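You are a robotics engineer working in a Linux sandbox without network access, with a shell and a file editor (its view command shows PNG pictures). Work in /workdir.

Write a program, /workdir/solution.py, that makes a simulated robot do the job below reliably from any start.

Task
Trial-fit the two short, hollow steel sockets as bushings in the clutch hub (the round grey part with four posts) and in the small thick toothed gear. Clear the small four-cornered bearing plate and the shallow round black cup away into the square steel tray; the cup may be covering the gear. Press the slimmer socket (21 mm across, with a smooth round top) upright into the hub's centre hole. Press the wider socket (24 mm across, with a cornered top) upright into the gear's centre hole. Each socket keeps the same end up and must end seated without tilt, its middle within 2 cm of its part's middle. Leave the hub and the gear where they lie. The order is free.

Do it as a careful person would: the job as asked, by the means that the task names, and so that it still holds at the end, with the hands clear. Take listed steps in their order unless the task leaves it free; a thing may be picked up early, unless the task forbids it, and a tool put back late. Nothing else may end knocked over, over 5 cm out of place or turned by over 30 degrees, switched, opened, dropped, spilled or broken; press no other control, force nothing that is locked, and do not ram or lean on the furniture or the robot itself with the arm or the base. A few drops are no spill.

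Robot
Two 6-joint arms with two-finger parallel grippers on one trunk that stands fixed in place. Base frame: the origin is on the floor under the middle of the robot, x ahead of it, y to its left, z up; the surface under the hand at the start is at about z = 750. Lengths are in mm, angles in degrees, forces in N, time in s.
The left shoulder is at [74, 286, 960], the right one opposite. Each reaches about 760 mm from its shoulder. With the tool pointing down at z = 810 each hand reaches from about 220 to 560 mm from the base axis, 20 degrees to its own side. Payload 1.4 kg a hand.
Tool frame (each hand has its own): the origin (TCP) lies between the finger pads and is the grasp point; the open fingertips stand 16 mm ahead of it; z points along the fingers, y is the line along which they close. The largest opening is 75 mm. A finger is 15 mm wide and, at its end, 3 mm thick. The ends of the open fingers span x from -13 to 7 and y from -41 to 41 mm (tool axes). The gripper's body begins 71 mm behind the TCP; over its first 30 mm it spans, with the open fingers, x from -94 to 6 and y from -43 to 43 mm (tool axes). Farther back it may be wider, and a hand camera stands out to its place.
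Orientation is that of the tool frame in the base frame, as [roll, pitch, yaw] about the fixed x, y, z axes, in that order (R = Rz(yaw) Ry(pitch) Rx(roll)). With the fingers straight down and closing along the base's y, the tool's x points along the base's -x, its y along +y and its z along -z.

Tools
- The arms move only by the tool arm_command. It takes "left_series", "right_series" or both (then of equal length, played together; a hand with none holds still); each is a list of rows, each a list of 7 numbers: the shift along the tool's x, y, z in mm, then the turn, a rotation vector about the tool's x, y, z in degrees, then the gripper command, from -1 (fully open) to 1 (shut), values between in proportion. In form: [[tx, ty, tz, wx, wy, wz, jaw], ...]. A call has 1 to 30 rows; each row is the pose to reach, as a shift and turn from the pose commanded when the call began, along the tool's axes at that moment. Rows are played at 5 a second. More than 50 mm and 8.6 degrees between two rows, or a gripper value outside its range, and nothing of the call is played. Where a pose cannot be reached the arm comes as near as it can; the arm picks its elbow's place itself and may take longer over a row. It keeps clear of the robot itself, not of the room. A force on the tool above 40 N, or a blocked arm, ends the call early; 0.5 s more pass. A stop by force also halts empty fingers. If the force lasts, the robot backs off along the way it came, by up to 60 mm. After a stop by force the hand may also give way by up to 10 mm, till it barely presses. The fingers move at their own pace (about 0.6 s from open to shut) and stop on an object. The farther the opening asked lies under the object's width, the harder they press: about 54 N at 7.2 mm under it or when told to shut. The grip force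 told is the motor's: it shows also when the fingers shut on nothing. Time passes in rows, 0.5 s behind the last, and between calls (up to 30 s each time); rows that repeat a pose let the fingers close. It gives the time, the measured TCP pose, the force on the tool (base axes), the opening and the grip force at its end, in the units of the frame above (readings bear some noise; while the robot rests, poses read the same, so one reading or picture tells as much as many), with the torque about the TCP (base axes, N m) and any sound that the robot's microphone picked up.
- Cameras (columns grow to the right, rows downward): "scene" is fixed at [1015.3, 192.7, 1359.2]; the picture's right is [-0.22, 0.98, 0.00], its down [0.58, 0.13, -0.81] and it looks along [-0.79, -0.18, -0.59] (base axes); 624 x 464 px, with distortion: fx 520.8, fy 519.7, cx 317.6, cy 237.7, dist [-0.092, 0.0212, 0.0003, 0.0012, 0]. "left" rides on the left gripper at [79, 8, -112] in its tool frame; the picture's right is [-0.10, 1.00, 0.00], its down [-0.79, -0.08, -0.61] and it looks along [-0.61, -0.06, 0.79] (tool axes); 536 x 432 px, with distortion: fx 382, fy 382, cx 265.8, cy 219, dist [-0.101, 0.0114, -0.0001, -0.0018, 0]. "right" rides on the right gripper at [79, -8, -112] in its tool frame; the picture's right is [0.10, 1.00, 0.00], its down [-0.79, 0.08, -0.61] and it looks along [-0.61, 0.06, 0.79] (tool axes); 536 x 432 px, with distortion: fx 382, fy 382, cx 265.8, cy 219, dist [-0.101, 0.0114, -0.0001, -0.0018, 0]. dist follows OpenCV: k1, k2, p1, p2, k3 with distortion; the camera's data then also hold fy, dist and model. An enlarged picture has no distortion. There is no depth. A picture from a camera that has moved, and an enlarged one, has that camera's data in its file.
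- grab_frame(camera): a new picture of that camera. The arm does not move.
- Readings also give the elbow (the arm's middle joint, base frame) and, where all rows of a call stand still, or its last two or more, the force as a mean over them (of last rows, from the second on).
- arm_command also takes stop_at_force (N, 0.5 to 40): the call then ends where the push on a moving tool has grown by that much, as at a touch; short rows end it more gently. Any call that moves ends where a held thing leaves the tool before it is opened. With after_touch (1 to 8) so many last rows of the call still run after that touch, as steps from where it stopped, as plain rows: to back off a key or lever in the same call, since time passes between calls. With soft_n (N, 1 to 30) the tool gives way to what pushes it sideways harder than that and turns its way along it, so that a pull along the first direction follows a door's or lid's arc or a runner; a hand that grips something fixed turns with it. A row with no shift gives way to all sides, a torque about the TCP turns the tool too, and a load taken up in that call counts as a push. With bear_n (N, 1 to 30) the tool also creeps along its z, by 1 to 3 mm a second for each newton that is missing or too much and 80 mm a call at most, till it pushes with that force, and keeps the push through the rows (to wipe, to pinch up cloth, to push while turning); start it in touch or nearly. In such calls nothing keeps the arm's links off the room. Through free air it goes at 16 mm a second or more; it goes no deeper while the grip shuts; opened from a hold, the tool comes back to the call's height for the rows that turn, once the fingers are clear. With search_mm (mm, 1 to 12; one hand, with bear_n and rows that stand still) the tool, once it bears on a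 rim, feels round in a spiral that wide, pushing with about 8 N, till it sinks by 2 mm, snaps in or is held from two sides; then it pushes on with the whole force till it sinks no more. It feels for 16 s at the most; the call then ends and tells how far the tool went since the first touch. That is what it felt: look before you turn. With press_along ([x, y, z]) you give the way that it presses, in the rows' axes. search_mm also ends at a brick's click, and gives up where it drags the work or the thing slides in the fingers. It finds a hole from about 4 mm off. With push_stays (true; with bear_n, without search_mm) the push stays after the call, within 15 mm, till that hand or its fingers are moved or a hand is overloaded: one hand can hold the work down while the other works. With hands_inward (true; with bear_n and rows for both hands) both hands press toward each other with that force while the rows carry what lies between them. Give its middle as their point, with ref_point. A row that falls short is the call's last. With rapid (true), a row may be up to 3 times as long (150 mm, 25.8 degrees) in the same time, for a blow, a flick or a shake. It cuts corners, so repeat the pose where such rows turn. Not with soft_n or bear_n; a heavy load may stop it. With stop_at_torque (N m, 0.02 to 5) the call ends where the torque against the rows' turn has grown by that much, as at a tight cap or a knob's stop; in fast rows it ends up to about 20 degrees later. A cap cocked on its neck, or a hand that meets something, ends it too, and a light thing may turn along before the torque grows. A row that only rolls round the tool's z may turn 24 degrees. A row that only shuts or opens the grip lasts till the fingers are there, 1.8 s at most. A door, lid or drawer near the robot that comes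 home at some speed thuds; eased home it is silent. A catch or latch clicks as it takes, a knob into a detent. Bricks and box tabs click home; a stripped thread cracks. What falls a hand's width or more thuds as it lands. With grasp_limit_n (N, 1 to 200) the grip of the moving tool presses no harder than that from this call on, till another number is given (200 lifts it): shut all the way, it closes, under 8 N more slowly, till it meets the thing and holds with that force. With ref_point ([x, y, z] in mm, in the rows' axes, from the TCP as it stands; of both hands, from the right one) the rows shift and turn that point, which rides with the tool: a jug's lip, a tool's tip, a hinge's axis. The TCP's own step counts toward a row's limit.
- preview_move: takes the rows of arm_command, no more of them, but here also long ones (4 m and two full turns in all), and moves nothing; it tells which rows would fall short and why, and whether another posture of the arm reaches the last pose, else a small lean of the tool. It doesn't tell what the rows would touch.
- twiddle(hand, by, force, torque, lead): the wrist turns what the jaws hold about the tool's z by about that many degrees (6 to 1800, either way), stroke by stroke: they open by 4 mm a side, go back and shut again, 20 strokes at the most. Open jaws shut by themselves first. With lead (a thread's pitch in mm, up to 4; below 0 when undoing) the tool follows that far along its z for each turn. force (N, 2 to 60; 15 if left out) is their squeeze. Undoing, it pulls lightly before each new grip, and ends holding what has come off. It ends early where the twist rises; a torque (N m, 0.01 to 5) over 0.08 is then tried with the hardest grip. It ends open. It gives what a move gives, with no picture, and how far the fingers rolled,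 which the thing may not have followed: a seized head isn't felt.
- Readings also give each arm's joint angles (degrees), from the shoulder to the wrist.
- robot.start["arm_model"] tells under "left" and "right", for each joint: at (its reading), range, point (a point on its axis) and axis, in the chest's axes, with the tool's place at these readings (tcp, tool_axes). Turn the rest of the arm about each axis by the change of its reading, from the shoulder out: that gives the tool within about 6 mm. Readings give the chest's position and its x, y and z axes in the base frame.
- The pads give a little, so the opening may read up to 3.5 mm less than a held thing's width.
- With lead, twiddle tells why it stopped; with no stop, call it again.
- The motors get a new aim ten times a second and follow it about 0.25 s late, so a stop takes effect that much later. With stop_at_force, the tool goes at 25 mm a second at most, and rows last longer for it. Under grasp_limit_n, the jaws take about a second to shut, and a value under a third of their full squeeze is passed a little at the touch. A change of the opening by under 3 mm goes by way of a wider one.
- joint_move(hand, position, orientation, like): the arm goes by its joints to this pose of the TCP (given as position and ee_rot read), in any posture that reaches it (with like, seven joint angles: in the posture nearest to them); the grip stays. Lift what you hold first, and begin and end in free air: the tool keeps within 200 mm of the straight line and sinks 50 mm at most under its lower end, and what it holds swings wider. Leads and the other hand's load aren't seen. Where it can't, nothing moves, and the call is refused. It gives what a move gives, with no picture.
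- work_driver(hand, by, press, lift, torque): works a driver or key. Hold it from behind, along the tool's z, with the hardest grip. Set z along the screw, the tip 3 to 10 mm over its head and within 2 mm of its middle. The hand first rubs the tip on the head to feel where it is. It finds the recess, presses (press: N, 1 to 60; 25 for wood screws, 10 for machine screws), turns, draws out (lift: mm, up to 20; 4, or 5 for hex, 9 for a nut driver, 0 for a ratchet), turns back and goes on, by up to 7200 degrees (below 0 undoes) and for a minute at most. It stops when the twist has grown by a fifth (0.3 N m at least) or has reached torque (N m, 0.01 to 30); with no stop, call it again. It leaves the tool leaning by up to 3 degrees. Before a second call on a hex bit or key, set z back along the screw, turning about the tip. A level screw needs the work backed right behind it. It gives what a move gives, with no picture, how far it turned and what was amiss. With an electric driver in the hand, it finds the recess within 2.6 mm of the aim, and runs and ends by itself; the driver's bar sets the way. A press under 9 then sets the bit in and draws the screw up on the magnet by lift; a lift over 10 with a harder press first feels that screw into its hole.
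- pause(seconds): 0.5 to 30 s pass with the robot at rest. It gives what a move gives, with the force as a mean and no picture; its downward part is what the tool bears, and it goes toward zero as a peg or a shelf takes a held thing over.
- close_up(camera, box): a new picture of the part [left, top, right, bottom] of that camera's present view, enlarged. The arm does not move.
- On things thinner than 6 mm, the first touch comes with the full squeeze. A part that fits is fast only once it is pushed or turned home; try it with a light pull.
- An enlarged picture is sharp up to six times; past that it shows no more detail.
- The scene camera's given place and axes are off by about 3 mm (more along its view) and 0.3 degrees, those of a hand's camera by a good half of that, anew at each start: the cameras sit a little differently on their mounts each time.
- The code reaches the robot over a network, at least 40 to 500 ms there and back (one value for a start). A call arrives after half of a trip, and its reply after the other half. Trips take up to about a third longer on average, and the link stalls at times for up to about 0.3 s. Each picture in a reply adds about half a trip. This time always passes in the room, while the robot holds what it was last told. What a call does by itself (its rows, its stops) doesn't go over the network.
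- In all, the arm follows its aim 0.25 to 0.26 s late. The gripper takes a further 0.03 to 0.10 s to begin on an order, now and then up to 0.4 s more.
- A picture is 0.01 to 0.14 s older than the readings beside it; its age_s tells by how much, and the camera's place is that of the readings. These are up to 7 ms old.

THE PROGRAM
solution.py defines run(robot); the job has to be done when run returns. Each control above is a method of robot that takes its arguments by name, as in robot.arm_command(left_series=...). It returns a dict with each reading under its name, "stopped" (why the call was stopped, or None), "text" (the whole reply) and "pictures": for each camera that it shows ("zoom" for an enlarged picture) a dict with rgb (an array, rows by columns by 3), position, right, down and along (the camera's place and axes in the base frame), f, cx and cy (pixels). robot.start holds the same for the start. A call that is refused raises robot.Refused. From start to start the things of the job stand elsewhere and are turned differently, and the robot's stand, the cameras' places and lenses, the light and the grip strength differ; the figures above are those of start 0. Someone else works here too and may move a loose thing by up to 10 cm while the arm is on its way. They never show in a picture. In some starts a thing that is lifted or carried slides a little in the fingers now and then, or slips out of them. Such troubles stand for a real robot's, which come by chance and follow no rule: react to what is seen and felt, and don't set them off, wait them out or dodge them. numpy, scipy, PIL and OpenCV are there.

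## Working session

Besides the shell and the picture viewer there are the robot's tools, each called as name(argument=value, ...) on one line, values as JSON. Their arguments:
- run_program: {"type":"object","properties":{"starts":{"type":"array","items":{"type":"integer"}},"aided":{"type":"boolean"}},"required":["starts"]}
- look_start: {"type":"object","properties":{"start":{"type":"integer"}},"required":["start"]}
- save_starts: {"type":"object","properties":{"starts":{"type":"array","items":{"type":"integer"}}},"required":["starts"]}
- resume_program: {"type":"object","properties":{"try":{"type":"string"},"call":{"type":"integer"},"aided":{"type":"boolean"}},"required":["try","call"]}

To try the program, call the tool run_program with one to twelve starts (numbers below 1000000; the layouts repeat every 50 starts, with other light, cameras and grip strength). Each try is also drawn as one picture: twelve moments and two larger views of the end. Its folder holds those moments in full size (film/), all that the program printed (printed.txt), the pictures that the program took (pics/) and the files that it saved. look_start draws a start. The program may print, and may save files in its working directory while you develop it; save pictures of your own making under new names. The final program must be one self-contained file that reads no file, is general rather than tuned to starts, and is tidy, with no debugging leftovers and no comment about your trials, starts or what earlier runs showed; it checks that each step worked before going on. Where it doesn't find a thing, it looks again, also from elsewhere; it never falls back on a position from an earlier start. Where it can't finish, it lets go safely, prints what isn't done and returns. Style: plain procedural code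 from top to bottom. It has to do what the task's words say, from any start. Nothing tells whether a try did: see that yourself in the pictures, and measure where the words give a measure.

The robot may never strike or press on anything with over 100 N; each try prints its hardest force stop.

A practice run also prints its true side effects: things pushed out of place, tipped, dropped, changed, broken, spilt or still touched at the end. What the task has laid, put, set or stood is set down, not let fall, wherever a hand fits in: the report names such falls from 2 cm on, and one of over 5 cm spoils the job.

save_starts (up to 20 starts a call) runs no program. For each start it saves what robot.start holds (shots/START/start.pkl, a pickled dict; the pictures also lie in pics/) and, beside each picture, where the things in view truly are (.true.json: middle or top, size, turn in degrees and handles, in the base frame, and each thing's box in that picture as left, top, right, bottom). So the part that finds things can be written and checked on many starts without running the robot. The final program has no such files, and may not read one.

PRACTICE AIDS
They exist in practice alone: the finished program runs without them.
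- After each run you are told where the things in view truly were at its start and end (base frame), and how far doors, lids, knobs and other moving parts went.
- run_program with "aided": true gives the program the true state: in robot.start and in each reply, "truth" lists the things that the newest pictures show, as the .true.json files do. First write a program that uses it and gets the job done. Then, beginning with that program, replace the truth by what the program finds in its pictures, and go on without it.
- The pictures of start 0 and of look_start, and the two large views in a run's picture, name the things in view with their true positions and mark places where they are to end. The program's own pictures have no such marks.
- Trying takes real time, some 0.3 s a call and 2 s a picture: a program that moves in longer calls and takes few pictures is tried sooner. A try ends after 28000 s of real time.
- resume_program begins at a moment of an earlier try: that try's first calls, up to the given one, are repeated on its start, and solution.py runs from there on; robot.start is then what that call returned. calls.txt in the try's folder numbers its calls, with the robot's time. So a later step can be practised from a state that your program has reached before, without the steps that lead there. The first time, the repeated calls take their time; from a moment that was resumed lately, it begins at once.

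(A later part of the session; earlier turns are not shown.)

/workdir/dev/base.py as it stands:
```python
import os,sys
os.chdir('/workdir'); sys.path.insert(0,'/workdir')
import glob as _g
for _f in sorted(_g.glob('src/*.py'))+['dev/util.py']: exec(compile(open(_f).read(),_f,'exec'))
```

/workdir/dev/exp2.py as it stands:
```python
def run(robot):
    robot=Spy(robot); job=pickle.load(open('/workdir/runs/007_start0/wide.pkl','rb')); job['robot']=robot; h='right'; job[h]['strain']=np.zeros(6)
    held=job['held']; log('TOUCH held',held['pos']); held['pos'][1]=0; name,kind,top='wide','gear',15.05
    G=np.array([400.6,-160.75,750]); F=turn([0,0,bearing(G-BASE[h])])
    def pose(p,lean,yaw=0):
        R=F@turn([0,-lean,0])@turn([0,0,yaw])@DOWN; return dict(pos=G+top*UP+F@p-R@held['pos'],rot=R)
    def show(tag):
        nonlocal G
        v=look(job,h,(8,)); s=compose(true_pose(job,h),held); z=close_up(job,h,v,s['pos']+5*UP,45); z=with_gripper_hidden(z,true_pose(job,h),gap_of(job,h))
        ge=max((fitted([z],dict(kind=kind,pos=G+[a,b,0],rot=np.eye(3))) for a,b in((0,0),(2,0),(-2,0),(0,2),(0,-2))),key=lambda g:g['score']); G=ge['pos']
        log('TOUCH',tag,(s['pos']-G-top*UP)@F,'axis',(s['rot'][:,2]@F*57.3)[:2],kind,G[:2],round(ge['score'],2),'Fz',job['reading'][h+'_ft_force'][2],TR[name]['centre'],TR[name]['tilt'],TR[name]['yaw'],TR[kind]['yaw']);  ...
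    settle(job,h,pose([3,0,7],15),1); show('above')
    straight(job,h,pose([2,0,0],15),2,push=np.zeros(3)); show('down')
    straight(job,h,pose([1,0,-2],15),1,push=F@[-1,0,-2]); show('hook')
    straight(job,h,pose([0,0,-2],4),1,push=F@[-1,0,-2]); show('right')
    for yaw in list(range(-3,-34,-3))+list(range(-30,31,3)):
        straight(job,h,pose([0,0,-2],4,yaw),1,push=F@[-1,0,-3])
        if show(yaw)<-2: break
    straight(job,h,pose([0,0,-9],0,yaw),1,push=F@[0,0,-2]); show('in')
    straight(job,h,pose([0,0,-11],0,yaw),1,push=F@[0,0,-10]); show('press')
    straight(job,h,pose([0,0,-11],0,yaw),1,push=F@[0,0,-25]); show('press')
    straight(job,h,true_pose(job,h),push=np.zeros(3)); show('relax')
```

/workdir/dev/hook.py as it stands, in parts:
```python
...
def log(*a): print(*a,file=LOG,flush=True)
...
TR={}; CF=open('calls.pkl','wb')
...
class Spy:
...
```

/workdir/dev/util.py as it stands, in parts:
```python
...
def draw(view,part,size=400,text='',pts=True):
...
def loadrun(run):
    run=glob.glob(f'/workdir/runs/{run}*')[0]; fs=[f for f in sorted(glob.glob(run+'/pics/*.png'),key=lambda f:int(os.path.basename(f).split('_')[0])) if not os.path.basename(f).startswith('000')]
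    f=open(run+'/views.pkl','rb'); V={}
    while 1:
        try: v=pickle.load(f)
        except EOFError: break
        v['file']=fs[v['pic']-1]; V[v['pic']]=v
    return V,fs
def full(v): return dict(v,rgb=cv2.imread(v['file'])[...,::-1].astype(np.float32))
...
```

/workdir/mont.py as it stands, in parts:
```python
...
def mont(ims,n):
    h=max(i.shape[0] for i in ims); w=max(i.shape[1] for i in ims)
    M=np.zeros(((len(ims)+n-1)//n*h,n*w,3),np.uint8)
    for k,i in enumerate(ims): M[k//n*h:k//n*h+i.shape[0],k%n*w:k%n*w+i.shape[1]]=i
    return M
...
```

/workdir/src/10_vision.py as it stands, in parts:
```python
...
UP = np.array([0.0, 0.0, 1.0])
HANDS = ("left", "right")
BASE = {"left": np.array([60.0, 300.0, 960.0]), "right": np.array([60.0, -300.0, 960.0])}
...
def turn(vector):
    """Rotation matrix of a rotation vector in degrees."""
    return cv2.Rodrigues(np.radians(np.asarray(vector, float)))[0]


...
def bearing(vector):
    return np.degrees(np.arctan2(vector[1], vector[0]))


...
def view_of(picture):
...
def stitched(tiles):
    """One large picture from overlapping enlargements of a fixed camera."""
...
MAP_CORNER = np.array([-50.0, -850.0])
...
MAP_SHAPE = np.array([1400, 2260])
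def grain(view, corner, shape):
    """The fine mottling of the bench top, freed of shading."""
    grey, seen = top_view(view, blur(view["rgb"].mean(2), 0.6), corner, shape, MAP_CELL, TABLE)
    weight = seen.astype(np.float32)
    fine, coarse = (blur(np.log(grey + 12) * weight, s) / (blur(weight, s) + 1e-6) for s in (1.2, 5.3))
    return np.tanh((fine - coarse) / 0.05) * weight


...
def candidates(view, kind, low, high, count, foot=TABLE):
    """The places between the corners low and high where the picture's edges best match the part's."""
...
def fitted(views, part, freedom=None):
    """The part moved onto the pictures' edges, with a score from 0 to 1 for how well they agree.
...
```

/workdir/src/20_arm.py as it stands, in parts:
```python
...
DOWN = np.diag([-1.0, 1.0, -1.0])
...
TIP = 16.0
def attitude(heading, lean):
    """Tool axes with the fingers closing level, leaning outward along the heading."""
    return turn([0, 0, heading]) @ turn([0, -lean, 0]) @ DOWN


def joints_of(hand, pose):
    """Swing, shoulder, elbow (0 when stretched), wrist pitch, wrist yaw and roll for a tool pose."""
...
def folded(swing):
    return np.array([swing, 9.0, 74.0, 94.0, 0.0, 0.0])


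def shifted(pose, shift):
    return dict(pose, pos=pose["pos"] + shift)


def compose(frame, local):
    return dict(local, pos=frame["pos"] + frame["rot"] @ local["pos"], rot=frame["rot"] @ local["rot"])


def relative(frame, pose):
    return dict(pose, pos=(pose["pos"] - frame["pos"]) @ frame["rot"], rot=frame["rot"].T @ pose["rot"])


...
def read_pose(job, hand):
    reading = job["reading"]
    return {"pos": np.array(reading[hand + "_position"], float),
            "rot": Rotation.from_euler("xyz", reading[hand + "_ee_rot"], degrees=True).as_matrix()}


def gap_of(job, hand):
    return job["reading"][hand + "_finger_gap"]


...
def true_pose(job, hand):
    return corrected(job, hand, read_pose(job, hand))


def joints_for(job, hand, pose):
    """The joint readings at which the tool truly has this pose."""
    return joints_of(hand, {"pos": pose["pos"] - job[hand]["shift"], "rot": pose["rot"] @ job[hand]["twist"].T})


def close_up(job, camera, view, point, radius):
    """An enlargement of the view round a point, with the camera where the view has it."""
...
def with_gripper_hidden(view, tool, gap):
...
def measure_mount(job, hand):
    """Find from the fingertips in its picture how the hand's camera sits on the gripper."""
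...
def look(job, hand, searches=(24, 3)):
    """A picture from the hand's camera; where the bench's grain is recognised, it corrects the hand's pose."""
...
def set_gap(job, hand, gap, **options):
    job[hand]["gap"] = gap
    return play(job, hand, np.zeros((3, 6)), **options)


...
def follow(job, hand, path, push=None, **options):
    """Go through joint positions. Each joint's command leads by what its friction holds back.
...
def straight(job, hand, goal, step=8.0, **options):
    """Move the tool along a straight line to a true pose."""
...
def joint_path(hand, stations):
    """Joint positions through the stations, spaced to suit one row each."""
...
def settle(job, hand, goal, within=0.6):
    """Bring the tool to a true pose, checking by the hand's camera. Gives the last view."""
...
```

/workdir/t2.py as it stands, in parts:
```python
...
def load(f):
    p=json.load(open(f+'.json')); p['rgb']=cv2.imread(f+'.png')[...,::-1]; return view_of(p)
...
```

resume_program(try="007_start0", call=100, aided=true)

```text
start 0: the program ran to its end; ended at 111 s after 35 calls; force stops 0; side effects: socket is still touched; picture: runs/015_start0/film.png
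truly, at the start (base frame, mm): clutch lifter plate middle [600.0, -31.0, 756.0], turned -90.0 degrees; steel soaking tray middle [378.0, 172.0, 770.0], turned 34.0 degrees; socket middle [286.0, -55.0, 764.0], turned -41.0 degrees; clutch hub middle [429.0, -39.0, 766.0], turned 176.0 degrees; oil spinner cup middle [410.0, -160.0, 772.0], turned -90.0 degrees; socket middle [291.0, -195.0, 764.0], turned 52.0 degrees; primary drive gear middle [410.0, -160.0, 757.0], turned -90.0 degrees; wire brush middle [315.0, -520.0, 770.0], turned 88.0 degrees; used clutch spring middle [638.0, -157.0, 762.0], turned -123.0 degrees; used clutch spring middle [648.0, -141.0, 762.0], turned -123.0 degrees; used clutch spring middle [658.0, -125.0, 762.0], turned -123.0 degrees; blue plastic scraper middle [424.0, -494.0, 761.0], turned 85.0 degrees; low round stool middle [616.0, 303.0, 833.0], turned -90.0 degrees
truly, at the end (base frame, mm): clutch lifter plate middle [600.0, -31.0, 756.0], turned -90.0 degrees; steel soaking tray middle [378.0, 172.0, 770.0], turned 34.0 degrees; socket middle [286.0, -55.0, 764.0], turned -41.0 degrees; clutch hub middle [429.0, -39.0, 766.0], turned 176.0 degrees; oil spinner cup middle [363.0, 142.0, 761.0], turned -55.0 degrees; socket middle [410.0, -160.0, 765.0], turned 44.0 degrees; primary drive gear middle [410.0, -160.0, 757.0], turned -90.0 degrees; used clutch spring middle [638.0, -157.0, 762.0], turned -123.0 degrees; used clutch spring middle [648.0, -141.0, 762.0], turned -123.0 degrees; used clutch spring middle [658.0, -125.0, 762.0], turned -123.0 degrees; used clutch spring middle [690.0, -127.0, 770.0], turned -90.0 degrees; black side panel middle [703.0, -199.0, 762.0], turned -90.0 degrees; clutch flange bolt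 middle [717.0, -216.0, 757.0], turned 75.0 degrees; socket extension bar middle [694.0, 2.0, 763.0], turned -90.0 degrees; clutch flange bolt middle [733.0, -205.0, 757.0], turned 64.0 degrees; clutch flange bolt middle [736.0, -179.0, 758.0], turned 56.0 degrees
```

```bash
cd /workdir && grep -E "TOUCH|RESUME|^slim" runs/015_start0/log.txt | tr -s ' '; cat runs/015_start0/printed.txt | tail
```

```text
TOUCH held [ 0.5 -0.8 31.5]
TOUCH above [ 2.3 -0.4 6.1] axis [-14.7 0. ] gear [ 400.6 -160.9] 0.72 Fz 0.0 [409.0, -161.0, 784.0] 15 50.0 -90.0
TOUCH down [ 2.5 -0.1 0.1] axis [-14.9 -0.1] gear [ 400.5 -161. ] 0.75 Fz 1.6 [409.0, -161.0, 778.0] 15 50.0 -90.0
TOUCH hook [ 1.1 -0.4 -2.1] axis [-14.8 0.1] gear [ 400.4 -161. ] 0.72 Fz 4.2 [407.0, -161.0, 776.0] 15 50.0 -90.0
TOUCH right [ 0.4 -0.3 -0.7] axis [-4.3 0.2] gear [ 400.6 -160.9] 0.73 Fz 5.2 [409.0, -160.0, 778.0] 4 49.0 -90.0
TOUCH -3 [ 0.5 -0.5 -0.9] axis [-4. 0.7] gear [ 400.2 -160.7] 0.72 Fz 5.0 [409.0, -160.0, 778.0] 4 47.0 -90.0
TOUCH -6 [ 0. -0.3 -2.7] axis [-4.1 0.1] gear [ 400.6 -160.8] 0.71 Fz 3.7 [409.0, -161.0, 776.0] 4 44.0 -90.0
TOUCH in [ 0.1 -0.5 -8.3] axis [-0.4 -0. ] gear [ 400.3 -160.8] 0.79 Fz 2.9 [410.0, -160.0, 771.0] 0 43.0 -90.0
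TOUCH press [ 0.1 -0.5 -14.3] axis [-0. 0.1] gear [ 400.3 -160.7] 0.82 Fz 9.7 [410.0, -160.0, 765.0] 0 43.0 -90.0
TOUCH press [ 0.2 -0.5 -14.3] axis [-0. 0.1] gear [ 400.3 -160.9] 0.83 Fz 21.1 [410.0, -160.0, 765.0] 0 44.0 -90.0
TOUCH relax [ 0.1 -0.5 -14.3] axis [0.1 0.1] gear [ 400.3 -160.7] 0.82 Fz -2.6 [410.0, -160.0, 765.0] 0 44.0 -90.0
```

```bash
cd /workdir && wc -l runs/013_start0/calls.txt && sed -n '224,229p' runs/013_start0/calls.txt && grep -B2 -A2 "RESUME 126" runs/013_start0/log.txt | cut -c1-150; sed -e "s#007_start0/wide.pkl#013_start0/slim.pkl#; s#'wide','gear',15.05#'slim','hub',18.3#; s#\[400.6,-160.75,750\]#[419.5,-39.5,750]#; s#range(-3,-34,-3))+list(range(-30,31,3)#range(2,60,2))+list(range(58,-40,-2)#" dev/exp2.py > dev/exp5.py; cat src/10_vision.py src/20_arm.py dev/hook.py dev/exp5.py > solution.py
```

```text
326 runs/013_start0/calls.txt
224 183.8 s grab_frame
225 186.2 s arm_command
226 187.9 s arm_command
227 189.5 s arm_command
228 189.6 s grab_frame
229 191.3 s arm_command
  #126 t188 r 5 [436.6, -48.7, 837.3] F [-9.1, -5.7, 0.2] gap 19.5 53.9  
      TRUE slim [432.0, -41.0, 816.0] -54.0 1 [802.0, 830.0]
RESUME 126
  #127 t190 r 5 [421.5, -53.1, 802.9] F [1.4, 1.0, -1.5] gap 19.5 54.2  
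      TRUE slim [422.0, -44.0, 786.0] -53.0 14 [770.0, 802.0]
```

resume_program(try="013_start0", call=226, aided=true)

```text
start 0: the program ran to its end; ended at 224 s after 38 calls; force stops 0; side effects: none; picture: runs/016_start0/film.png
truly, at the start (base frame, mm): clutch lifter plate middle [600.0, -31.0, 756.0], turned -90.0 degrees; steel soaking tray middle [378.0, 172.0, 770.0], turned 34.0 degrees; socket middle [286.0, -55.0, 764.0], turned -41.0 degrees; clutch hub middle [429.0, -39.0, 766.0], turned 176.0 degrees; oil spinner cup middle [410.0, -160.0, 772.0], turned -90.0 degrees; socket middle [291.0, -195.0, 764.0], turned 52.0 degrees; primary drive gear middle [410.0, -160.0, 757.0], turned -90.0 degrees; wire brush middle [315.0, -520.0, 770.0], turned 88.0 degrees; used clutch spring middle [638.0, -157.0, 762.0], turned -123.0 degrees; used clutch spring middle [648.0, -141.0, 762.0], turned -123.0 degrees; used clutch spring middle [658.0, -125.0, 762.0], turned -123.0 degrees; blue plastic scraper middle [424.0, -494.0, 761.0], turned 85.0 degrees; low round stool middle [616.0, 303.0, 833.0], turned -90.0 degrees
truly, at the end (base frame, mm): clutch lifter plate middle [600.0, -31.0, 756.0], turned -90.0 degrees; steel soaking tray middle [378.0, 172.0, 770.0], turned 34.0 degrees; clutch hub middle [495.0, -97.0, 766.0], turned 175.0 degrees; oil spinner cup middle [363.0, 142.0, 761.0], turned -55.0 degrees; socket middle [404.0, -164.0, 773.0], turned 40.0 degrees; primary drive gear middle [407.0, -161.0, 757.0], turned -89.0 degrees; used clutch spring middle [638.0, -157.0, 762.0], turned -123.0 degrees; used clutch spring middle [648.0, -141.0, 762.0], turned -123.0 degrees; used clutch spring middle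 [658.0, -125.0, 762.0], turned -123.0 degrees; socket extension bar middle [694.0, 2.0, 763.0], turned -90.0 degrees; used clutch spring middle [690.0, -127.0, 770.0], turned -90.0 degrees; small nut middle [654.0, 143.0, 752.0], turned -80.0 degrees; black side panel middle [703.0, -199.0, 762.0], turned -90.0 degrees; short steel bar middle [756.0, -44.0, 755.0], turned -90.0 degrees; clutch flange bolt middle [736.0, -179.0, 758.0], turned 56.0 degrees; clutch flange bolt middle [717.0, -216.0, 757.0], turned 75.0 degrees
```

```bash
cd /workdir && grep -E "TOUCH|RESUME|^slim" runs/016_start0/log.txt | tr -s ' ' | awk 'NR<8||NR%2==0' | cut -c7-; cat runs/016_start0/printed.txt | tail
```

```text
held [-1.7 0. 33.1]
above [1.3 1.4 7.8] axis [-14.8 0. ] hub [421.4 -39.4] 0.13 Fz 0.1 [286.0, -55.0, 764.0] 0 -41.0 175.0
down [ 4.7 -1.6 3. ] axis [-15.1 0.1] hub [419.4 -39.3] 0.13 Fz 3.5 [286.0, -55.0, 764.0] 0 -41.0 175.0
hook [-14.5 -3.2 -10.5] axis [-12.1 0.9] hub [419.3 -37.6] 0.1 Fz 0.1 [286.0, -55.0, 764.0] 0 -41.0 175.0
right [-11.4 1.8 -9.2] axis [-2.2 0.2] hub [421.1 -37.3] 0.12 Fz 0.9 [286.0, -55.0, 764.0] 0 -41.0 175.0
2 [-12.4 -0.8 -10. ] axis [-1.1 -0.2] hub [421.4 -35.4] 0.12 Fz 0.9 [286.0, -55.0, 764.0] 0 -41.0 175.0
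in [ 2.4 -2. -12.7] axis [0.1 0. ] hub [418.9 -35.5] 0.15 Fz -0.1 [286.0, -55.0, 764.0] 0 -41.0 175.0
press [ 4.3 -1.9 -29.4] axis [-1.2 0.5] hub [418.7 -33.5] 0.17 Fz 0.6 [286.0, -55.0, 764.0] 0 -41.0 175.0
relax [ 0.6 -4. -33.8] axis [0.2 0.7] hub [417.6 -31.3] 0.19 Fz -1.5 [286.0, -55.0, 764.0] 0 -41.0 175.0
```

```bash
cd /workdir && cat > dev/exp5.py <<'EOF'
def new_job(robot):
    job={'robot':robot,'reading':robot.start,'parts':{}}
    for h in HANDS: job[h]={'shift':np.zeros(3),'twist':np.eye(3),'lead':np.zeros(6),'strain':np.zeros(6),'gap':75.}
    return job
def park(job,h):
    q=joints_of(h,read_pose(job,h)); follow(job,h,joint_path(h,[q,folded(q[0]),folded(75 if h=='left' else -75)]))
def go(job,h,pose,via=False):
    q=joints_of(h,read_pose(job,h)); g=joints_for(job,h,pose); follow(job,h,joint_path(h,[q]+[folded(g[0])]*via+[g]))
def at(h,p,lean,low):
    R=attitude(bearing(p-BASE[h]),lean); pos=np.r_[p[:2],0]-R@[-1,0,10]; pos[2]=low-(R@[7,0,TIP])[2]
    return dict(pos=pos,rot=R)
def run(robot):
    robot=Spy(robot); job=new_job(robot)
    for h in HANDS: measure_mount(job,h); park(job,h)
    V=stitched([view_of(robot.close_up(camera='scene',box=[x,y,x+178,y+132])['pictures']['zoom']) for x in np.linspace(0,624-178,4) for y in np.linspace(0,464-132,4)])
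    job['chart']=grain(V,MAP_CORNER,MAP_SHAPE)
    off=fitted([V],candidates(V,'hub',np.array([150,-600]),np.array([800,600]),1)[0])['pos']-TR['hub']['centre']; off[2]=0
    h='right'; name,kind,top='slim','hub',18.3
    for k in range(2):
        p=np.r_[(TR[name]['centre']+off)[:2],750]; job[h]['gap']=45
        g=at(h,p,0,768); go(job,h,shifted(g,55*UP),k==0); v=settle(job,h,shifted(g,22*UP),1.5); robot.grab_frame(camera='scene')
    z=close_up(job,h,v,p+14*UP,25)
    s=max((fitted([z],dict(kind='socket',pos=p+[a,b,0],rot=np.eye(3))) for a in(-2,0,2) for b in(-2,0,2)),key=lambda s:s['score']); log(name,s['pos'],p,s['score'],'pic',robot.pic)
    g=at(h,s['pos'],0,768); v=settle(job,h,g,1); set_gap(job,h,0); look(job,h); held=relative(true_pose(job,h),s); held['pos'][1]=0
    straight(job,h,shifted(g,50*UP))
    def pose(p,lean,yaw=0):
        R=F@turn([0,-lean,0])@turn([0,0,yaw])@DOWN; return dict(pos=G+top*UP+F@p-R@held['pos'],rot=R)
    def show(tag):
        nonlocal G
        v=look(job,h,(8,)); s=compose(true_pose(job,h),held); z=close_up(job,h,v,s['pos']+5*UP,45); z=with_gripper_hidden(z,true_pose(job,h),gap_of(job,h))
        ge=max((fitted([z],dict(kind=kind,pos=G+[a,b,0],rot=np.eye(3))) for a,b in((0,0),(2,0),(-2,0),(0,2),(0,-2))),key=lambda g:g['score']); G=ge['pos']
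        log('TOUCH',tag,(s['pos']-G-top*UP)@F,G[:2],'Fz',job['reading'][h+'_ft_force'][2],TR[name]['centre'],TR[name]['yaw']-TR[kind]['yaw']); return s['pos'][2]-750-top
    for k in range(2):
        G=np.r_[(TR[kind]['centre']+off)[:2],750]; F=turn([0,0,bearing(G-BASE[h])]); go(job,h,pose([0,0,25],0)); settle(job,h,pose([0,0,22],15),1); robot.grab_frame(camera='scene')
    show('high')
    settle(job,h,pose([3,0,7],15),1); show('above')
    straight(job,h,pose([2,0,0],15),2,push=np.zeros(3)); show('down')
    straight(job,h,pose([1,0,-2],15),1,push=F@[-1,0,-2]); show('hook')
    straight(job,h,pose([0,0,-2],4),1,push=F@[-1,0,-2]); show('right')
    for yaw in list(range(2,50,2))+list(range(48,-20,-2)):
        straight(job,h,pose([0,0,-2],4,yaw),1,push=F@[-1,0,-3])
        if show(yaw)<-2: break
    straight(job,h,pose([0,0,-9],0,yaw),1,push=F@[0,0,-2]); show('in')
    straight(job,h,pose([0,0,-11],0,yaw),1,push=F@[0,0,-10]); show('press')
    straight(job,h,true_pose(job,h),push=np.zeros(3)); show('relax')
EOF
cat src/10_vision.py src/20_arm.py dev/hook.py dev/exp5.py > solution.py
```

```text
(no output)
```

run_program(starts=[0], aided=true)

```text
start 0: the program ran to its end; ended at 189 s after 270 calls; force stops 0; side effects: socket is still touched; picture: runs/017_start0/film.png
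truly, at the start (base frame, mm): clutch lifter plate middle [600.0, -31.0, 756.0], turned -90.0 degrees; steel soaking tray middle [378.0, 172.0, 770.0], turned 34.0 degrees; socket middle [286.0, -55.0, 764.0], turned -41.0 degrees; clutch hub middle [429.0, -39.0, 766.0], turned 176.0 degrees; oil spinner cup middle [410.0, -160.0, 772.0], turned -90.0 degrees; socket middle [291.0, -195.0, 764.0], turned 52.0 degrees; primary drive gear middle [410.0, -160.0, 757.0], turned -90.0 degrees; wire brush middle [315.0, -520.0, 770.0], turned 88.0 degrees; used clutch spring middle [638.0, -157.0, 762.0], turned -123.0 degrees; used clutch spring middle [648.0, -141.0, 762.0], turned -123.0 degrees; used clutch spring middle [658.0, -125.0, 762.0], turned -123.0 degrees; blue plastic scraper middle [424.0, -494.0, 761.0], turned 85.0 degrees; low round stool middle [616.0, 303.0, 833.0], turned -90.0 degrees
truly, at the end (base frame, mm): clutch lifter plate middle [600.0, -31.0, 756.0], turned -90.0 degrees; steel soaking tray middle [378.0, 172.0, 770.0], turned 34.0 degrees; socket middle [430.0, -40.0, 782.0], turned -71.0 degrees; clutch hub middle [429.0, -39.0, 766.0], turned 176.0 degrees; oil spinner cup middle [410.0, -160.0, 772.0], turned -90.0 degrees; socket middle [291.0, -195.0, 764.0], turned 52.0 degrees; primary drive gear middle [410.0, -160.0, 757.0], turned -90.0 degrees; used clutch spring middle [638.0, -157.0, 762.0], turned -123.0 degrees; used clutch spring middle [648.0, -141.0, 762.0], turned -123.0 degrees; used clutch spring middle [658.0, -125.0, 762.0], turned -123.0 degrees; socket extension bar middle [694.0, 2.0, 763.0], turned -90.0 degrees; used clutch spring middle [690.0, -127.0, 770.0], turned -90.0 degrees; small nut middle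 [654.0, 143.0, 752.0], turned -80.0 degrees; black side panel middle [703.0, -199.0, 762.0], turned -90.0 degrees; short steel bar middle [756.0, -44.0, 755.0], turned -90.0 degrees; clutch flange bolt middle [717.0, -216.0, 757.0], turned 75.0 degrees
```

```bash
cd /workdir && grep -E "TOUCH|RESUME|^slim" runs/017_start0/log.txt | tr -s ' ' | cut -c7-; cat runs/017_start0/printed.txt | tail
```

```text
276.3 -54.3 750. ] [277.9 -55.1 750. ] 0.7711010329666073 pic 26
high [ 0.4 -0.6 22.1] [420.6 -39. ] Fz 1.5 [427.0, -41.0, 803.0] -229.0
above [ 3.1 -0.4 6.6] [420.7 -39.1] Fz 0.4 [429.0, -39.0, 787.0] -229.0
down [ 2.7 -0.6 1.5] [420.7 -38.8] Fz 2.4 [429.0, -40.0, 782.0] -229.0
hook [ 2.4 -0.3 0.7] [420.8 -39.1] Fz 6.1 [429.0, -40.0, 782.0] -229.0
right [ 1.9 -0. 0.7] [420.8 -39.4] Fz 4.0 [430.0, -39.0, 782.0] -229.0
2 [ 0.5 -1. 0.7] [420.6 -39.2] Fz 4.4 [429.0, -40.0, 782.0] -227.0
4 [ 0.1 -1. 0.6] [420.6 -39.2] Fz 2.7 [429.0, -40.0, 782.0] -226.0
6 [ 0.1 -0.5 0.6] [420.5 -39.2] Fz 1.3 [429.0, -40.0, 782.0] -224.0
8 [-0. -0.3 0.6] [420.6 -39.1] Fz 4.4 [428.0, -40.0, 782.0] -222.0
10 [ 0. -0.3 0.6] [420.4 -39.1] Fz 5.8 [429.0, -40.0, 782.0] -220.0
12 [ 0.2 -0.8 0.6] [420.1 -38.8] Fz 6.2 [429.0, -39.0, 782.0] -218.0
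14 [ 0.2 -0.6 0.6] [420.4 -38.8] Fz 4.2 [429.0, -39.0, 782.0] -216.0
16 [ 0.1 -0.4 0.6] [420.6 -39. ] Fz 3.8 [429.0, -39.0, 782.0] -214.0
18 [ 0.4 -0.4 0.6] [420.5 -39.1] Fz 3.2 [429.0, -39.0, 782.0] -212.0
20 [ 0.6 -0.5 0.6] [420.4 -39.1] Fz 4.3 [429.0, -39.0, 782.0] -210.0
22 [ 0.6 -0.5 0.6] [420.4 -39.1] Fz 4.0 [429.0, -39.0, 782.0] -208.0
24 [ 0.8 -0.5 0.6] [420.2 -39.2] Fz 2.8 [429.0, -39.0, 782.0] -205.0
26 [ 0.3 -0.4 0.7] [420.7 -39. ] Fz 2.3 [429.0, -39.0, 782.0] -204.0
28 [ 0.4 -0.6 0.7] [420.5 -39. ] Fz 4.4 [429.0, -39.0, 782.0] -202.0
30 [ 0.7 -0.6 0.7] [420.3 -39.1] Fz 4.0 [429.0, -39.0, 782.0] -199.0
32 [ 0.4 -0.6 0.7] [420.4 -39. ] Fz 4.0 [429.0, -39.0, 782.0] -197.0
34 [ 0.4 -0.6 0.7] [420.4 -39. ] Fz 4.8 [429.0, -39.0, 782.0] -196.0
36 [ 0.6 -0.7 0.8] [420.2 -39.1] Fz 5.7 [429.0, -39.0, 782.0] -193.0
38 [ 0.5 -0.7 0.9] [420.1 -39.1] Fz 4.2 [429.0, -40.0, 782.0] -191.0
40 [ 0.4 -0.7 0.9] [420.1 -39.1] Fz 3.2 [429.0, -40.0, 782.0] -190.0
42 [ 0.3 -0.7 0.9] [420.1 -39.1] Fz 3.6 [429.0, -40.0, 782.0] -187.0
44 [ 0.2 -0.7 0.9] [420.2 -39.2] Fz 5.1 [429.0, -40.0, 782.0] -186.0
46 [ 0.2 -0.8 0.9] [420.1 -39.1] Fz 4.2 [428.0, -40.0, 781.0] -184.0
48 [-0.2 -0.8 0.8] [420.1 -39. ] Fz 2.4 [428.0, -40.0, 781.0] -181.0
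48 [-0. -0.6 0.8] [420.2 -39.3] Fz 3.8 [428.0, -40.0, 781.0] -181.0
46 [ 0. -0.6 0.8] [420.1 -39.2] Fz 6.3 [428.0, -40.0, 781.0] -183.0
44 [ 0.3 -0.7 0.9] [420. -39.2] Fz 4.2 [429.0, -40.0, 782.0] -185.0
42 [ 0.4 -0.8 0.9] [420. -39.2] Fz 5.0 [429.0, -40.0, 782.0] -187.0
40 [ 0.3 -0.7 0.9] [420.1 -39.1] Fz 4.0 [429.0, -40.0, 782.0] -189.0
38 [ 0.4 -0.7 0.7] [420.1 -39.1] Fz 6.6 [429.0, -40.0, 782.0] -191.0
36 [ 0.3 -0.8 0.8] [420.2 -38.9] Fz 6.0 [429.0, -40.0, 782.0] -193.0
34 [ 0.5 -0.6 0.8] [420.3 -39. ] Fz 4.7 [429.0, -40.0, 782.0] -195.0
32 [ 0.5 -0.6 0.8] [420.2 -39. ] Fz 4.0 [429.0, -40.0, 782.0] -197.0
30 [ 0.6 -0.7 0.7] [420.2 -39. ] Fz 4.6 [429.0, -40.0, 782.0] -199.0
28 [ 0.5 -0.6 0.8] [420.3 -39. ] Fz 3.9 [429.0, -40.0, 782.0] -201.0
26 [ 0.6 -0.6 0.6] [420.3 -39.1] Fz 6.3 [429.0, -40.0, 782.0] -203.0
24 [ 0.6 -0.6 0.7] [420.4 -39.1] Fz 5.4 [429.0, -40.0, 782.0] -205.0
22 [ 0.6 -0.5 0.6] [420.3 -39.1] Fz 4.2 [429.0, -40.0, 782.0] -207.0
20 [ 0.6 -0.7 0.7] [420.4 -39.1] Fz 4.1 [429.0, -40.0, 782.0] -209.0
18 [ 0.6 -0.7 0.6] [420.4 -39. ] Fz 6.2 [429.0, -40.0, 782.0] -211.0
16 [ 0.4 -0.7 0.7] [420.4 -39.2] Fz 5.4 [429.0, -40.0, 782.0] -213.0
14 [ 0.4 -0.6 0.7] [420.3 -39.1] Fz 5.9 [429.0, -40.0, 782.0] -215.0
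12 [ 0.3 -0.5 0.6] [420.4 -39.1] Fz 4.4 [429.0, -40.0, 782.0] -217.0
10 [ 0.1 -0.4 0.6] [420.4 -39.2] Fz 4.5 [429.0, -40.0, 782.0] -219.0
8 [-0. -0.3 0.5] [420.4 -39.2] Fz 4.5 [428.0, -40.0, 782.0] -221.0
6 [-0.2 -0.2 0.5] [420.6 -39.2] Fz 4.9 [428.0, -40.0, 782.0] -223.0
4 [-0.1 -0.3 0.6] [420.5 -39.2] Fz 4.5 [428.0, -40.0, 782.0] -225.0
2 [-0.1 -0.4 0.5] [420.5 -39.2] Fz 5.1 [428.0, -40.0, 782.0] -227.0
0 [-0.2 -0.4 0.5] [420.6 -39.2] Fz 5.4 [428.0, -40.0, 782.0] -229.0
-2 [-0.2 -0.6 0.6] [420.6 -39.2] Fz 5.2 [428.0, -40.0, 782.0] -231.0
-4 [-0.2 -0.7 0.6] [420.6 -39.3] Fz 6.2 [429.0, -40.0, 782.0] -233.0
-6 [-0.2 -0.7 0.6] [420.6 -39.2] Fz 5.4 [429.0, -40.0, 782.0] -235.0
-8 [-0.2 -0.9 0.6] [420.7 -39. ] Fz 7.7 [429.0, -40.0, 782.0] -237.0
-10 [ 0. -0.8 0.5] [420.6 -39.2] Fz 5.0 [429.0, -40.0, 782.0] -239.0
-12 [ 0.2 -0.8 0.6] [420.5 -39.3] Fz 3.3 [429.0, -40.0, 782.0] -241.0
-14 [-0.1 -1. 0.6] [420.7 -39.2] Fz 2.4 [429.0, -40.0, 782.0] -243.0
-16 [ 0.1 -1.1 0.4] [420.6 -38.9] Fz 5.9 [429.0, -40.0, 782.0] -245.0
-18 [-0. -1.3 0.5] [420.7 -39.2] Fz 4.2 [429.0, -41.0, 782.0] -247.0
in [-0. -1.5 0.3] [420.7 -38.8] Fz 5.6 [430.0, -40.0, 782.0] -247.0
press [ 0.2 -1.3 0.3] [420.6 -39. ] Fz 14.7 [430.0, -40.0, 782.0] -247.0
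relax [ 0.1 -1.3 0.3] [420.7 -38.9] Fz 1.4 [430.0, -40.0, 782.0] -247.0
```

```bash
cd /workdir && python3 - <<'EOF'
s=open('dev/exp5.py').read()
s=s.replace("R=F@turn([0,-lean,0])@turn([0,0,yaw])@DOWN","R=F@turn([0,-lean,0])@turn([0,0,yaw-35])@DOWN").replace("F=turn([0,0,bearing(G-BASE[h])])","F=turn([0,0,bearing(G-BASE[h])+35])")
a=s.index("    show('high')")
s=s[:a]+'''    show('high')
    for y0 in(4,-18,26,49,-41):
        settle(job,h,pose([3,0,7],15,y0),1); show('above')
        straight(job,h,pose([2.5,0,0],15,y0),2,push=np.zeros(3)); show('down')
        straight(job,h,pose([1,0,-2],15,y0),1,push=F@[-2,0,-2]); show('hook')
        for d in(-3,3,0): straight(job,h,pose([1,0,-2],15,y0+d),1,push=F@[-2,0,-2]); show('hook')
        for yaw in np.array([0,-2,-4,0,2,4,0])+y0:
            straight(job,h,pose([0,0,-2],6,yaw),1,push=F@[-1.5,0,-3]); z=show(yaw)
            if z<-2: break
        if z<-2: break
        straight(job,h,true_pose(job,h),push=np.zeros(3)); straight(job,h,pose([0,0,8],6,yaw))
    if z<-2:
      straight(job,h,pose([0,0,-9],0,yaw),1,push=F@[0,0,-2]); show('in')
      straight(job,h,pose([0,0,-11],0,yaw),1,push=F@[0,0,-10]); show('press')
      straight(job,h,true_pose(job,h),push=np.zeros(3)); show('relax')
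'''
open('dev/exp5.py','w').write(s)
EOF
cat src/10_vision.py src/20_arm.py dev/hook.py dev/exp5.py > solution.py
```

```text
(no output)
```

run_program(starts=[0], aided=true)

```text
start 0: the program ran to its end; ended at 235 s after 318 calls; force stops 0; side effects: socket is still touched; picture: runs/018_start0/film.png
truly, at the start (base frame, mm): clutch lifter plate middle [600.0, -31.0, 756.0], turned -90.0 degrees; steel soaking tray middle [378.0, 172.0, 770.0], turned 34.0 degrees; socket middle [286.0, -55.0, 764.0], turned -41.0 degrees; clutch hub middle [429.0, -39.0, 766.0], turned 176.0 degrees; oil spinner cup middle [410.0, -160.0, 772.0], turned -90.0 degrees; socket middle [291.0, -195.0, 764.0], turned 52.0 degrees; primary drive gear middle [410.0, -160.0, 757.0], turned -90.0 degrees; wire brush middle [315.0, -520.0, 770.0], turned 88.0 degrees; used clutch spring middle [638.0, -157.0, 762.0], turned -123.0 degrees; used clutch spring middle [648.0, -141.0, 762.0], turned -123.0 degrees; used clutch spring middle [658.0, -125.0, 762.0], turned -123.0 degrees; blue plastic scraper middle [424.0, -494.0, 761.0], turned 85.0 degrees; low round stool middle [616.0, 303.0, 833.0], turned -90.0 degrees
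truly, at the end (base frame, mm): clutch lifter plate middle [600.0, -31.0, 756.0], turned -90.0 degrees; steel soaking tray middle [378.0, 172.0, 770.0], turned 34.0 degrees; socket middle [431.0, -44.0, 790.0], turned -65.0 degrees; clutch hub middle [428.0, -42.0, 766.0], turned 176.0 degrees; oil spinner cup middle [410.0, -160.0, 772.0], turned -90.0 degrees; socket middle [291.0, -195.0, 764.0], turned 52.0 degrees; primary drive gear middle [410.0, -160.0, 757.0], turned -90.0 degrees; used clutch spring middle [638.0, -157.0, 762.0], turned -123.0 degrees; used clutch spring middle [648.0, -141.0, 762.0], turned -123.0 degrees; used clutch spring middle [658.0, -125.0, 762.0], turned -123.0 degrees; socket extension bar middle [694.0, 2.0, 763.0], turned -90.0 degrees; used clutch spring middle [690.0, -127.0, 770.0], turned -90.0 degrees; small nut middle [654.0, 143.0, 752.0], turned -80.0 degrees; black side panel middle [703.0, -199.0, 762.0], turned -90.0 degrees; short steel bar middle [756.0, -44.0, 755.0], turned -90.0 degrees; clutch flange bolt middle [717.0, -216.0, 757.0], turned 75.0 degrees
```

```bash
cd /workdir && grep -E "TOUCH|RESUME|^slim" runs/018_start0/log.txt | tr -s ' ' | cut -c7-; cat runs/018_start0/printed.txt | tail
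```

```text
 275.7 -150.8 750. ] [ 277.9 -151.1 750. ] 0.8014143278029464 pic 29
high [-0.2 0.1 21.1] [420.6 -38.9] Fz 0.5 [428.0, -43.0, 803.0] -212.0
above [ 3.4 -0.6 6.7] [420.5 -38.9] Fz 1.0 [430.0, -39.0, 788.0] -207.0
down [ 4. -0.6 1.7] [420.5 -38.8] Fz 1.2 [430.0, -39.0, 783.0] -208.0
hook [ 1.2 0.6 -0.6] [420.7 -39. ] Fz 5.4 [428.0, -41.0, 781.0] -208.0
hook [ 1.2 0.3 -0.7] [420.3 -39.2] Fz 4.0 [428.0, -41.0, 781.0] -211.0
hook [ 1.2 0.6 -0.3] [420.3 -39.3] Fz 2.2 [428.0, -41.0, 781.0] -205.0
hook [ 0.9 0.6 -0.4] [420.4 -38.9] Fz 3.5 [428.0, -41.0, 781.0] -207.0
4 [ 0.3 0.7 -0.4] [420.8 -39. ] Fz 3.8 [428.0, -40.0, 782.0] -208.0
2 [-0.4 0.1 -0.5] [420.5 -38. ] Fz 4.8 [428.0, -40.0, 782.0] -210.0
0 [ 0.5 0.6 -0.4] [420.7 -39.2] Fz 2.4 [428.0, -40.0, 782.0] -211.0
4 [ 0.6 0.6 -0.5] [420.6 -39.2] Fz 2.4 [428.0, -40.0, 782.0] -208.0
6 [ 0.6 0.6 -0.2] [420.5 -39.3] Fz 1.0 [428.0, -40.0, 782.0] -206.0
8 [ 0.3 0.4 -0.3] [420.5 -38.9] Fz 3.6 [428.0, -40.0, 782.0] -204.0
4 [ 0.9 0.5 -0.4] [420.4 -39.5] Fz 5.4 [428.0, -40.0, 782.0] -207.0
above [ 1.4 -0.2 5.8] [420.8 -38.9] Fz -2.4 [428.0, -41.0, 788.0] -228.0
down [ 2.4 -0.7 2.5] [420.7 -38.8] Fz 0.5 [429.0, -40.0, 784.0] -228.0
hook [ 0.7 -0.1 -1.7] [420.5 -39.6] Fz 2.7 [428.0, -42.0, 780.0] -227.0
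hook [ 0.9 -0.2 -1.4] [420.3 -39.6] Fz 2.5 [428.0, -42.0, 780.0] -230.0
hook [ 0.8 -0.2 -1.9] [420.3 -40.4] Fz 3.1 [428.0, -43.0, 780.0] -225.0
hook [ 0.6 -0.1 -1.6] [420.3 -39.9] Fz 2.2 [428.0, -43.0, 780.0] -226.0
-18 [ 0.1 0. -1. ] [420.1 -40.7] Fz 4.0 [428.0, -42.0, 781.0] -227.0
-20 [ 0.2 0. -1. ] [420.1 -40.7] Fz 3.3 [428.0, -42.0, 781.0] -227.0
-22 [-0.5 0.9 -1.1] [420.5 -40.7] Fz 2.5 [429.0, -42.0, 781.0] -220.0
-18 [-0.4 1.1 -1. ] [420.5 -40.9] Fz 2.6 [429.0, -42.0, 781.0] -216.0
-16 [-0.3 1. -1.1] [420.4 -41. ] Fz 2.2 [429.0, -42.0, 781.0] -214.0
-14 [-0.3 1.1 -0.9] [420.4 -41.1] Fz 3.3 [429.0, -42.0, 781.0] -213.0
-18 [-0.3 1. -1. ] [420.5 -40.9] Fz 3.7 [428.0, -42.0, 781.0] -215.0
above [ 3.5 -1. 6. ] [420.1 -40.9] Fz 0.8 [430.0, -40.0, 788.0] -173.0
down [1.5 0.3 0.5] [420. -41.] Fz 2.4 [428.0, -41.0, 782.0] -173.0
hook [1.3 0.1 0.5] [420.1 -41.1] Fz 3.3 [428.0, -42.0, 782.0] -173.0
hook [-0.8 0.1 -0.7] [420.1 -42. ] Fz 3.0 [428.0, -44.0, 781.0] -177.0
hook [-0.4 -0.4 -0.7] [419.7 -41.8] Fz 2.7 [428.0, -44.0, 781.0] -172.0
hook [-0.6 -0.2 -0.6] [419.9 -41.8] Fz 2.8 [428.0, -44.0, 781.0] -173.0
26 [-0.9 -0.1 -0. ] [419.9 -41.9] Fz 4.3 [429.0, -43.0, 782.0] -174.0
24 [-0.9 -0.1 -0. ] [419.9 -41.9] Fz 4.4 [429.0, -43.0, 782.0] -175.0
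22 [-1. -0.2 0. ] [419.8 -41.9] Fz 4.9 [429.0, -43.0, 782.0] -177.0
26 [-1. 0.1 -0.1] [420.2 -41.9] Fz 2.7 [429.0, -43.0, 782.0] -174.0
28 [-0.8 -0.3 0. ] [419.9 -41.9] Fz 4.0 [429.0, -43.0, 782.0] -172.0
30 [-0.6 -0.2 -0. ] [419.9 -42. ] Fz 3.9 [429.0, -42.0, 782.0] -170.0
26 [-0.8 -0.3 -0. ] [419.8 -41.9] Fz 4.1 [429.0, -43.0, 782.0] -173.0
above [ 3.4 -0.4 6.8] [419.7 -42. ] Fz -0.9 [429.0, -40.0, 788.0] -152.0
down [3.2 0.5 1.1] [419.9 -42. ] Fz 1.2 [428.0, -40.0, 782.0] -151.0
hook [ 0. -0.9 -0.7] [419.7 -41.9] Fz 4.8 [428.0, -44.0, 781.0] -151.0
hook [-0.2 -0.7 -0.8] [419.7 -41.9] Fz 3.3 [428.0, -44.0, 781.0] -154.0
hook [-0.5 -0.7 -0.9] [419.9 -41.9] Fz 2.1 [428.0, -44.0, 781.0] -149.0
hook [-0.2 -1. -0.9] [419.6 -42. ] Fz 3.2 [428.0, -44.0, 781.0] -151.0
49 [-0.6 -1. -0.1] [419.6 -41.8] Fz 4.7 [428.0, -42.0, 781.0] -151.0
47 [-0.3 -0.8 -0.1] [419.6 -42.2] Fz 4.0 [429.0, -42.0, 782.0] -152.0
45 [-0.3 -0.8 0. ] [419.7 -42.1] Fz 3.0 [429.0, -42.0, 782.0] -154.0
49 [-0.3 -1. -0.1] [419.5 -42.3] Fz 2.3 [428.0, -42.0, 781.0] -151.0
51 [-0.5 -1. -0.1] [419.6 -42.1] Fz 3.5 [428.0, -42.0, 782.0] -149.0
53 [-0.5 -1.1 0.1] [419.7 -42.2] Fz 4.5 [428.0, -42.0, 782.0] -147.0
49 [-0.6 -1. -0. ] [419.6 -42. ] Fz 3.3 [428.0, -42.0, 782.0] -150.0
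above [1.7 1.4 6.1] [420.1 -41.9] Fz -1.3 [428.0, -43.0, 788.0] -240.0
down [ 2.3 -1.5 1.9] [420.2 -42. ] Fz 3.0 [431.0, -44.0, 784.0] -240.0
hook [ 1.7 -2.3 1.4] [420.2 -42. ] Fz 4.4 [431.0, -45.0, 783.0] -239.0
hook [ 1. -2.8 1.5] [420.3 -42. ] Fz 4.7 [432.0, -46.0, 783.0] -242.0
hook [-2.2 -2.6 1.2] [420.1 -42. ] Fz 4.7 [430.0, -48.0, 783.0] -237.0
hook [-2.1 -2.7 1.2] [420.3 -42. ] Fz 7.1 [431.0, -48.0, 783.0] -239.0
-41 [-11.8 -1.4 -0.2] [420.1 -41.9] Fz 4.7 [427.0, -54.0, 782.0] -241.0
-43 [-11.3 -1.4 -0.2] [420. -42.2] Fz 4.7 [427.0, -54.0, 782.0] -242.0
-45 [-11. -1.1 -0.2] [420.2 -42.2] Fz 3.3 [427.0, -54.0, 782.0] -244.0
-41 [-11.7 -1.3 -0.2] [420.2 -42.1] Fz 4.5 [427.0, -54.0, 782.0] -241.0
-39 [-11.9 -1.5 -0.3] [420.3 -42.2] Fz 5.1 [427.0, -55.0, 782.0] -239.0
-37 [-12.4 -1.5 -0.2] [420.2 -42.1] Fz 5.4 [427.0, -55.0, 782.0] -237.0
-41 [-12. -1.1 -0.3] [420.2 -42.1] Fz 3.0 [427.0, -54.0, 782.0] -240.0
```

```bash
cd /workdir && cat > t8.py <<'EOF'
exec(open('/workdir/dev/base.py').read())
ims=[]
for run,pic,p in(('013',70,[335.4,12.1,750]),('017',26,[276.3,-54.3,750]),('018',29,[275.7,-150.8,750])):
    V,fs=loadrun(run); v=full(V[pic]); s=fitted([v],dict(kind='socket',pos=np.array(p,float),rot=np.eye(3))); ims.append(draw(v,s,600))
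G=pickle.load(open('v/g.pkl','rb'))
s=fitted(G['wide'],dict(kind='socket',pos=np.array([280.6,-195.7,750]),rot=np.eye(3))); print(s)
for v in G['wide']: ims.append(draw(v,s,600))
cv2.imwrite('v/a3.png',mont(ims,3))
EOF
python3 t8.py
```

```text
{'kind': 'socket', 'pos': array([ 280.38, -195.85,  750.  ]), 'rot': array([[1., 0., 0.],
       [0., 1., 0.],
       [0., 0., 1.]]), 'score': 0.6403531638139034}
```

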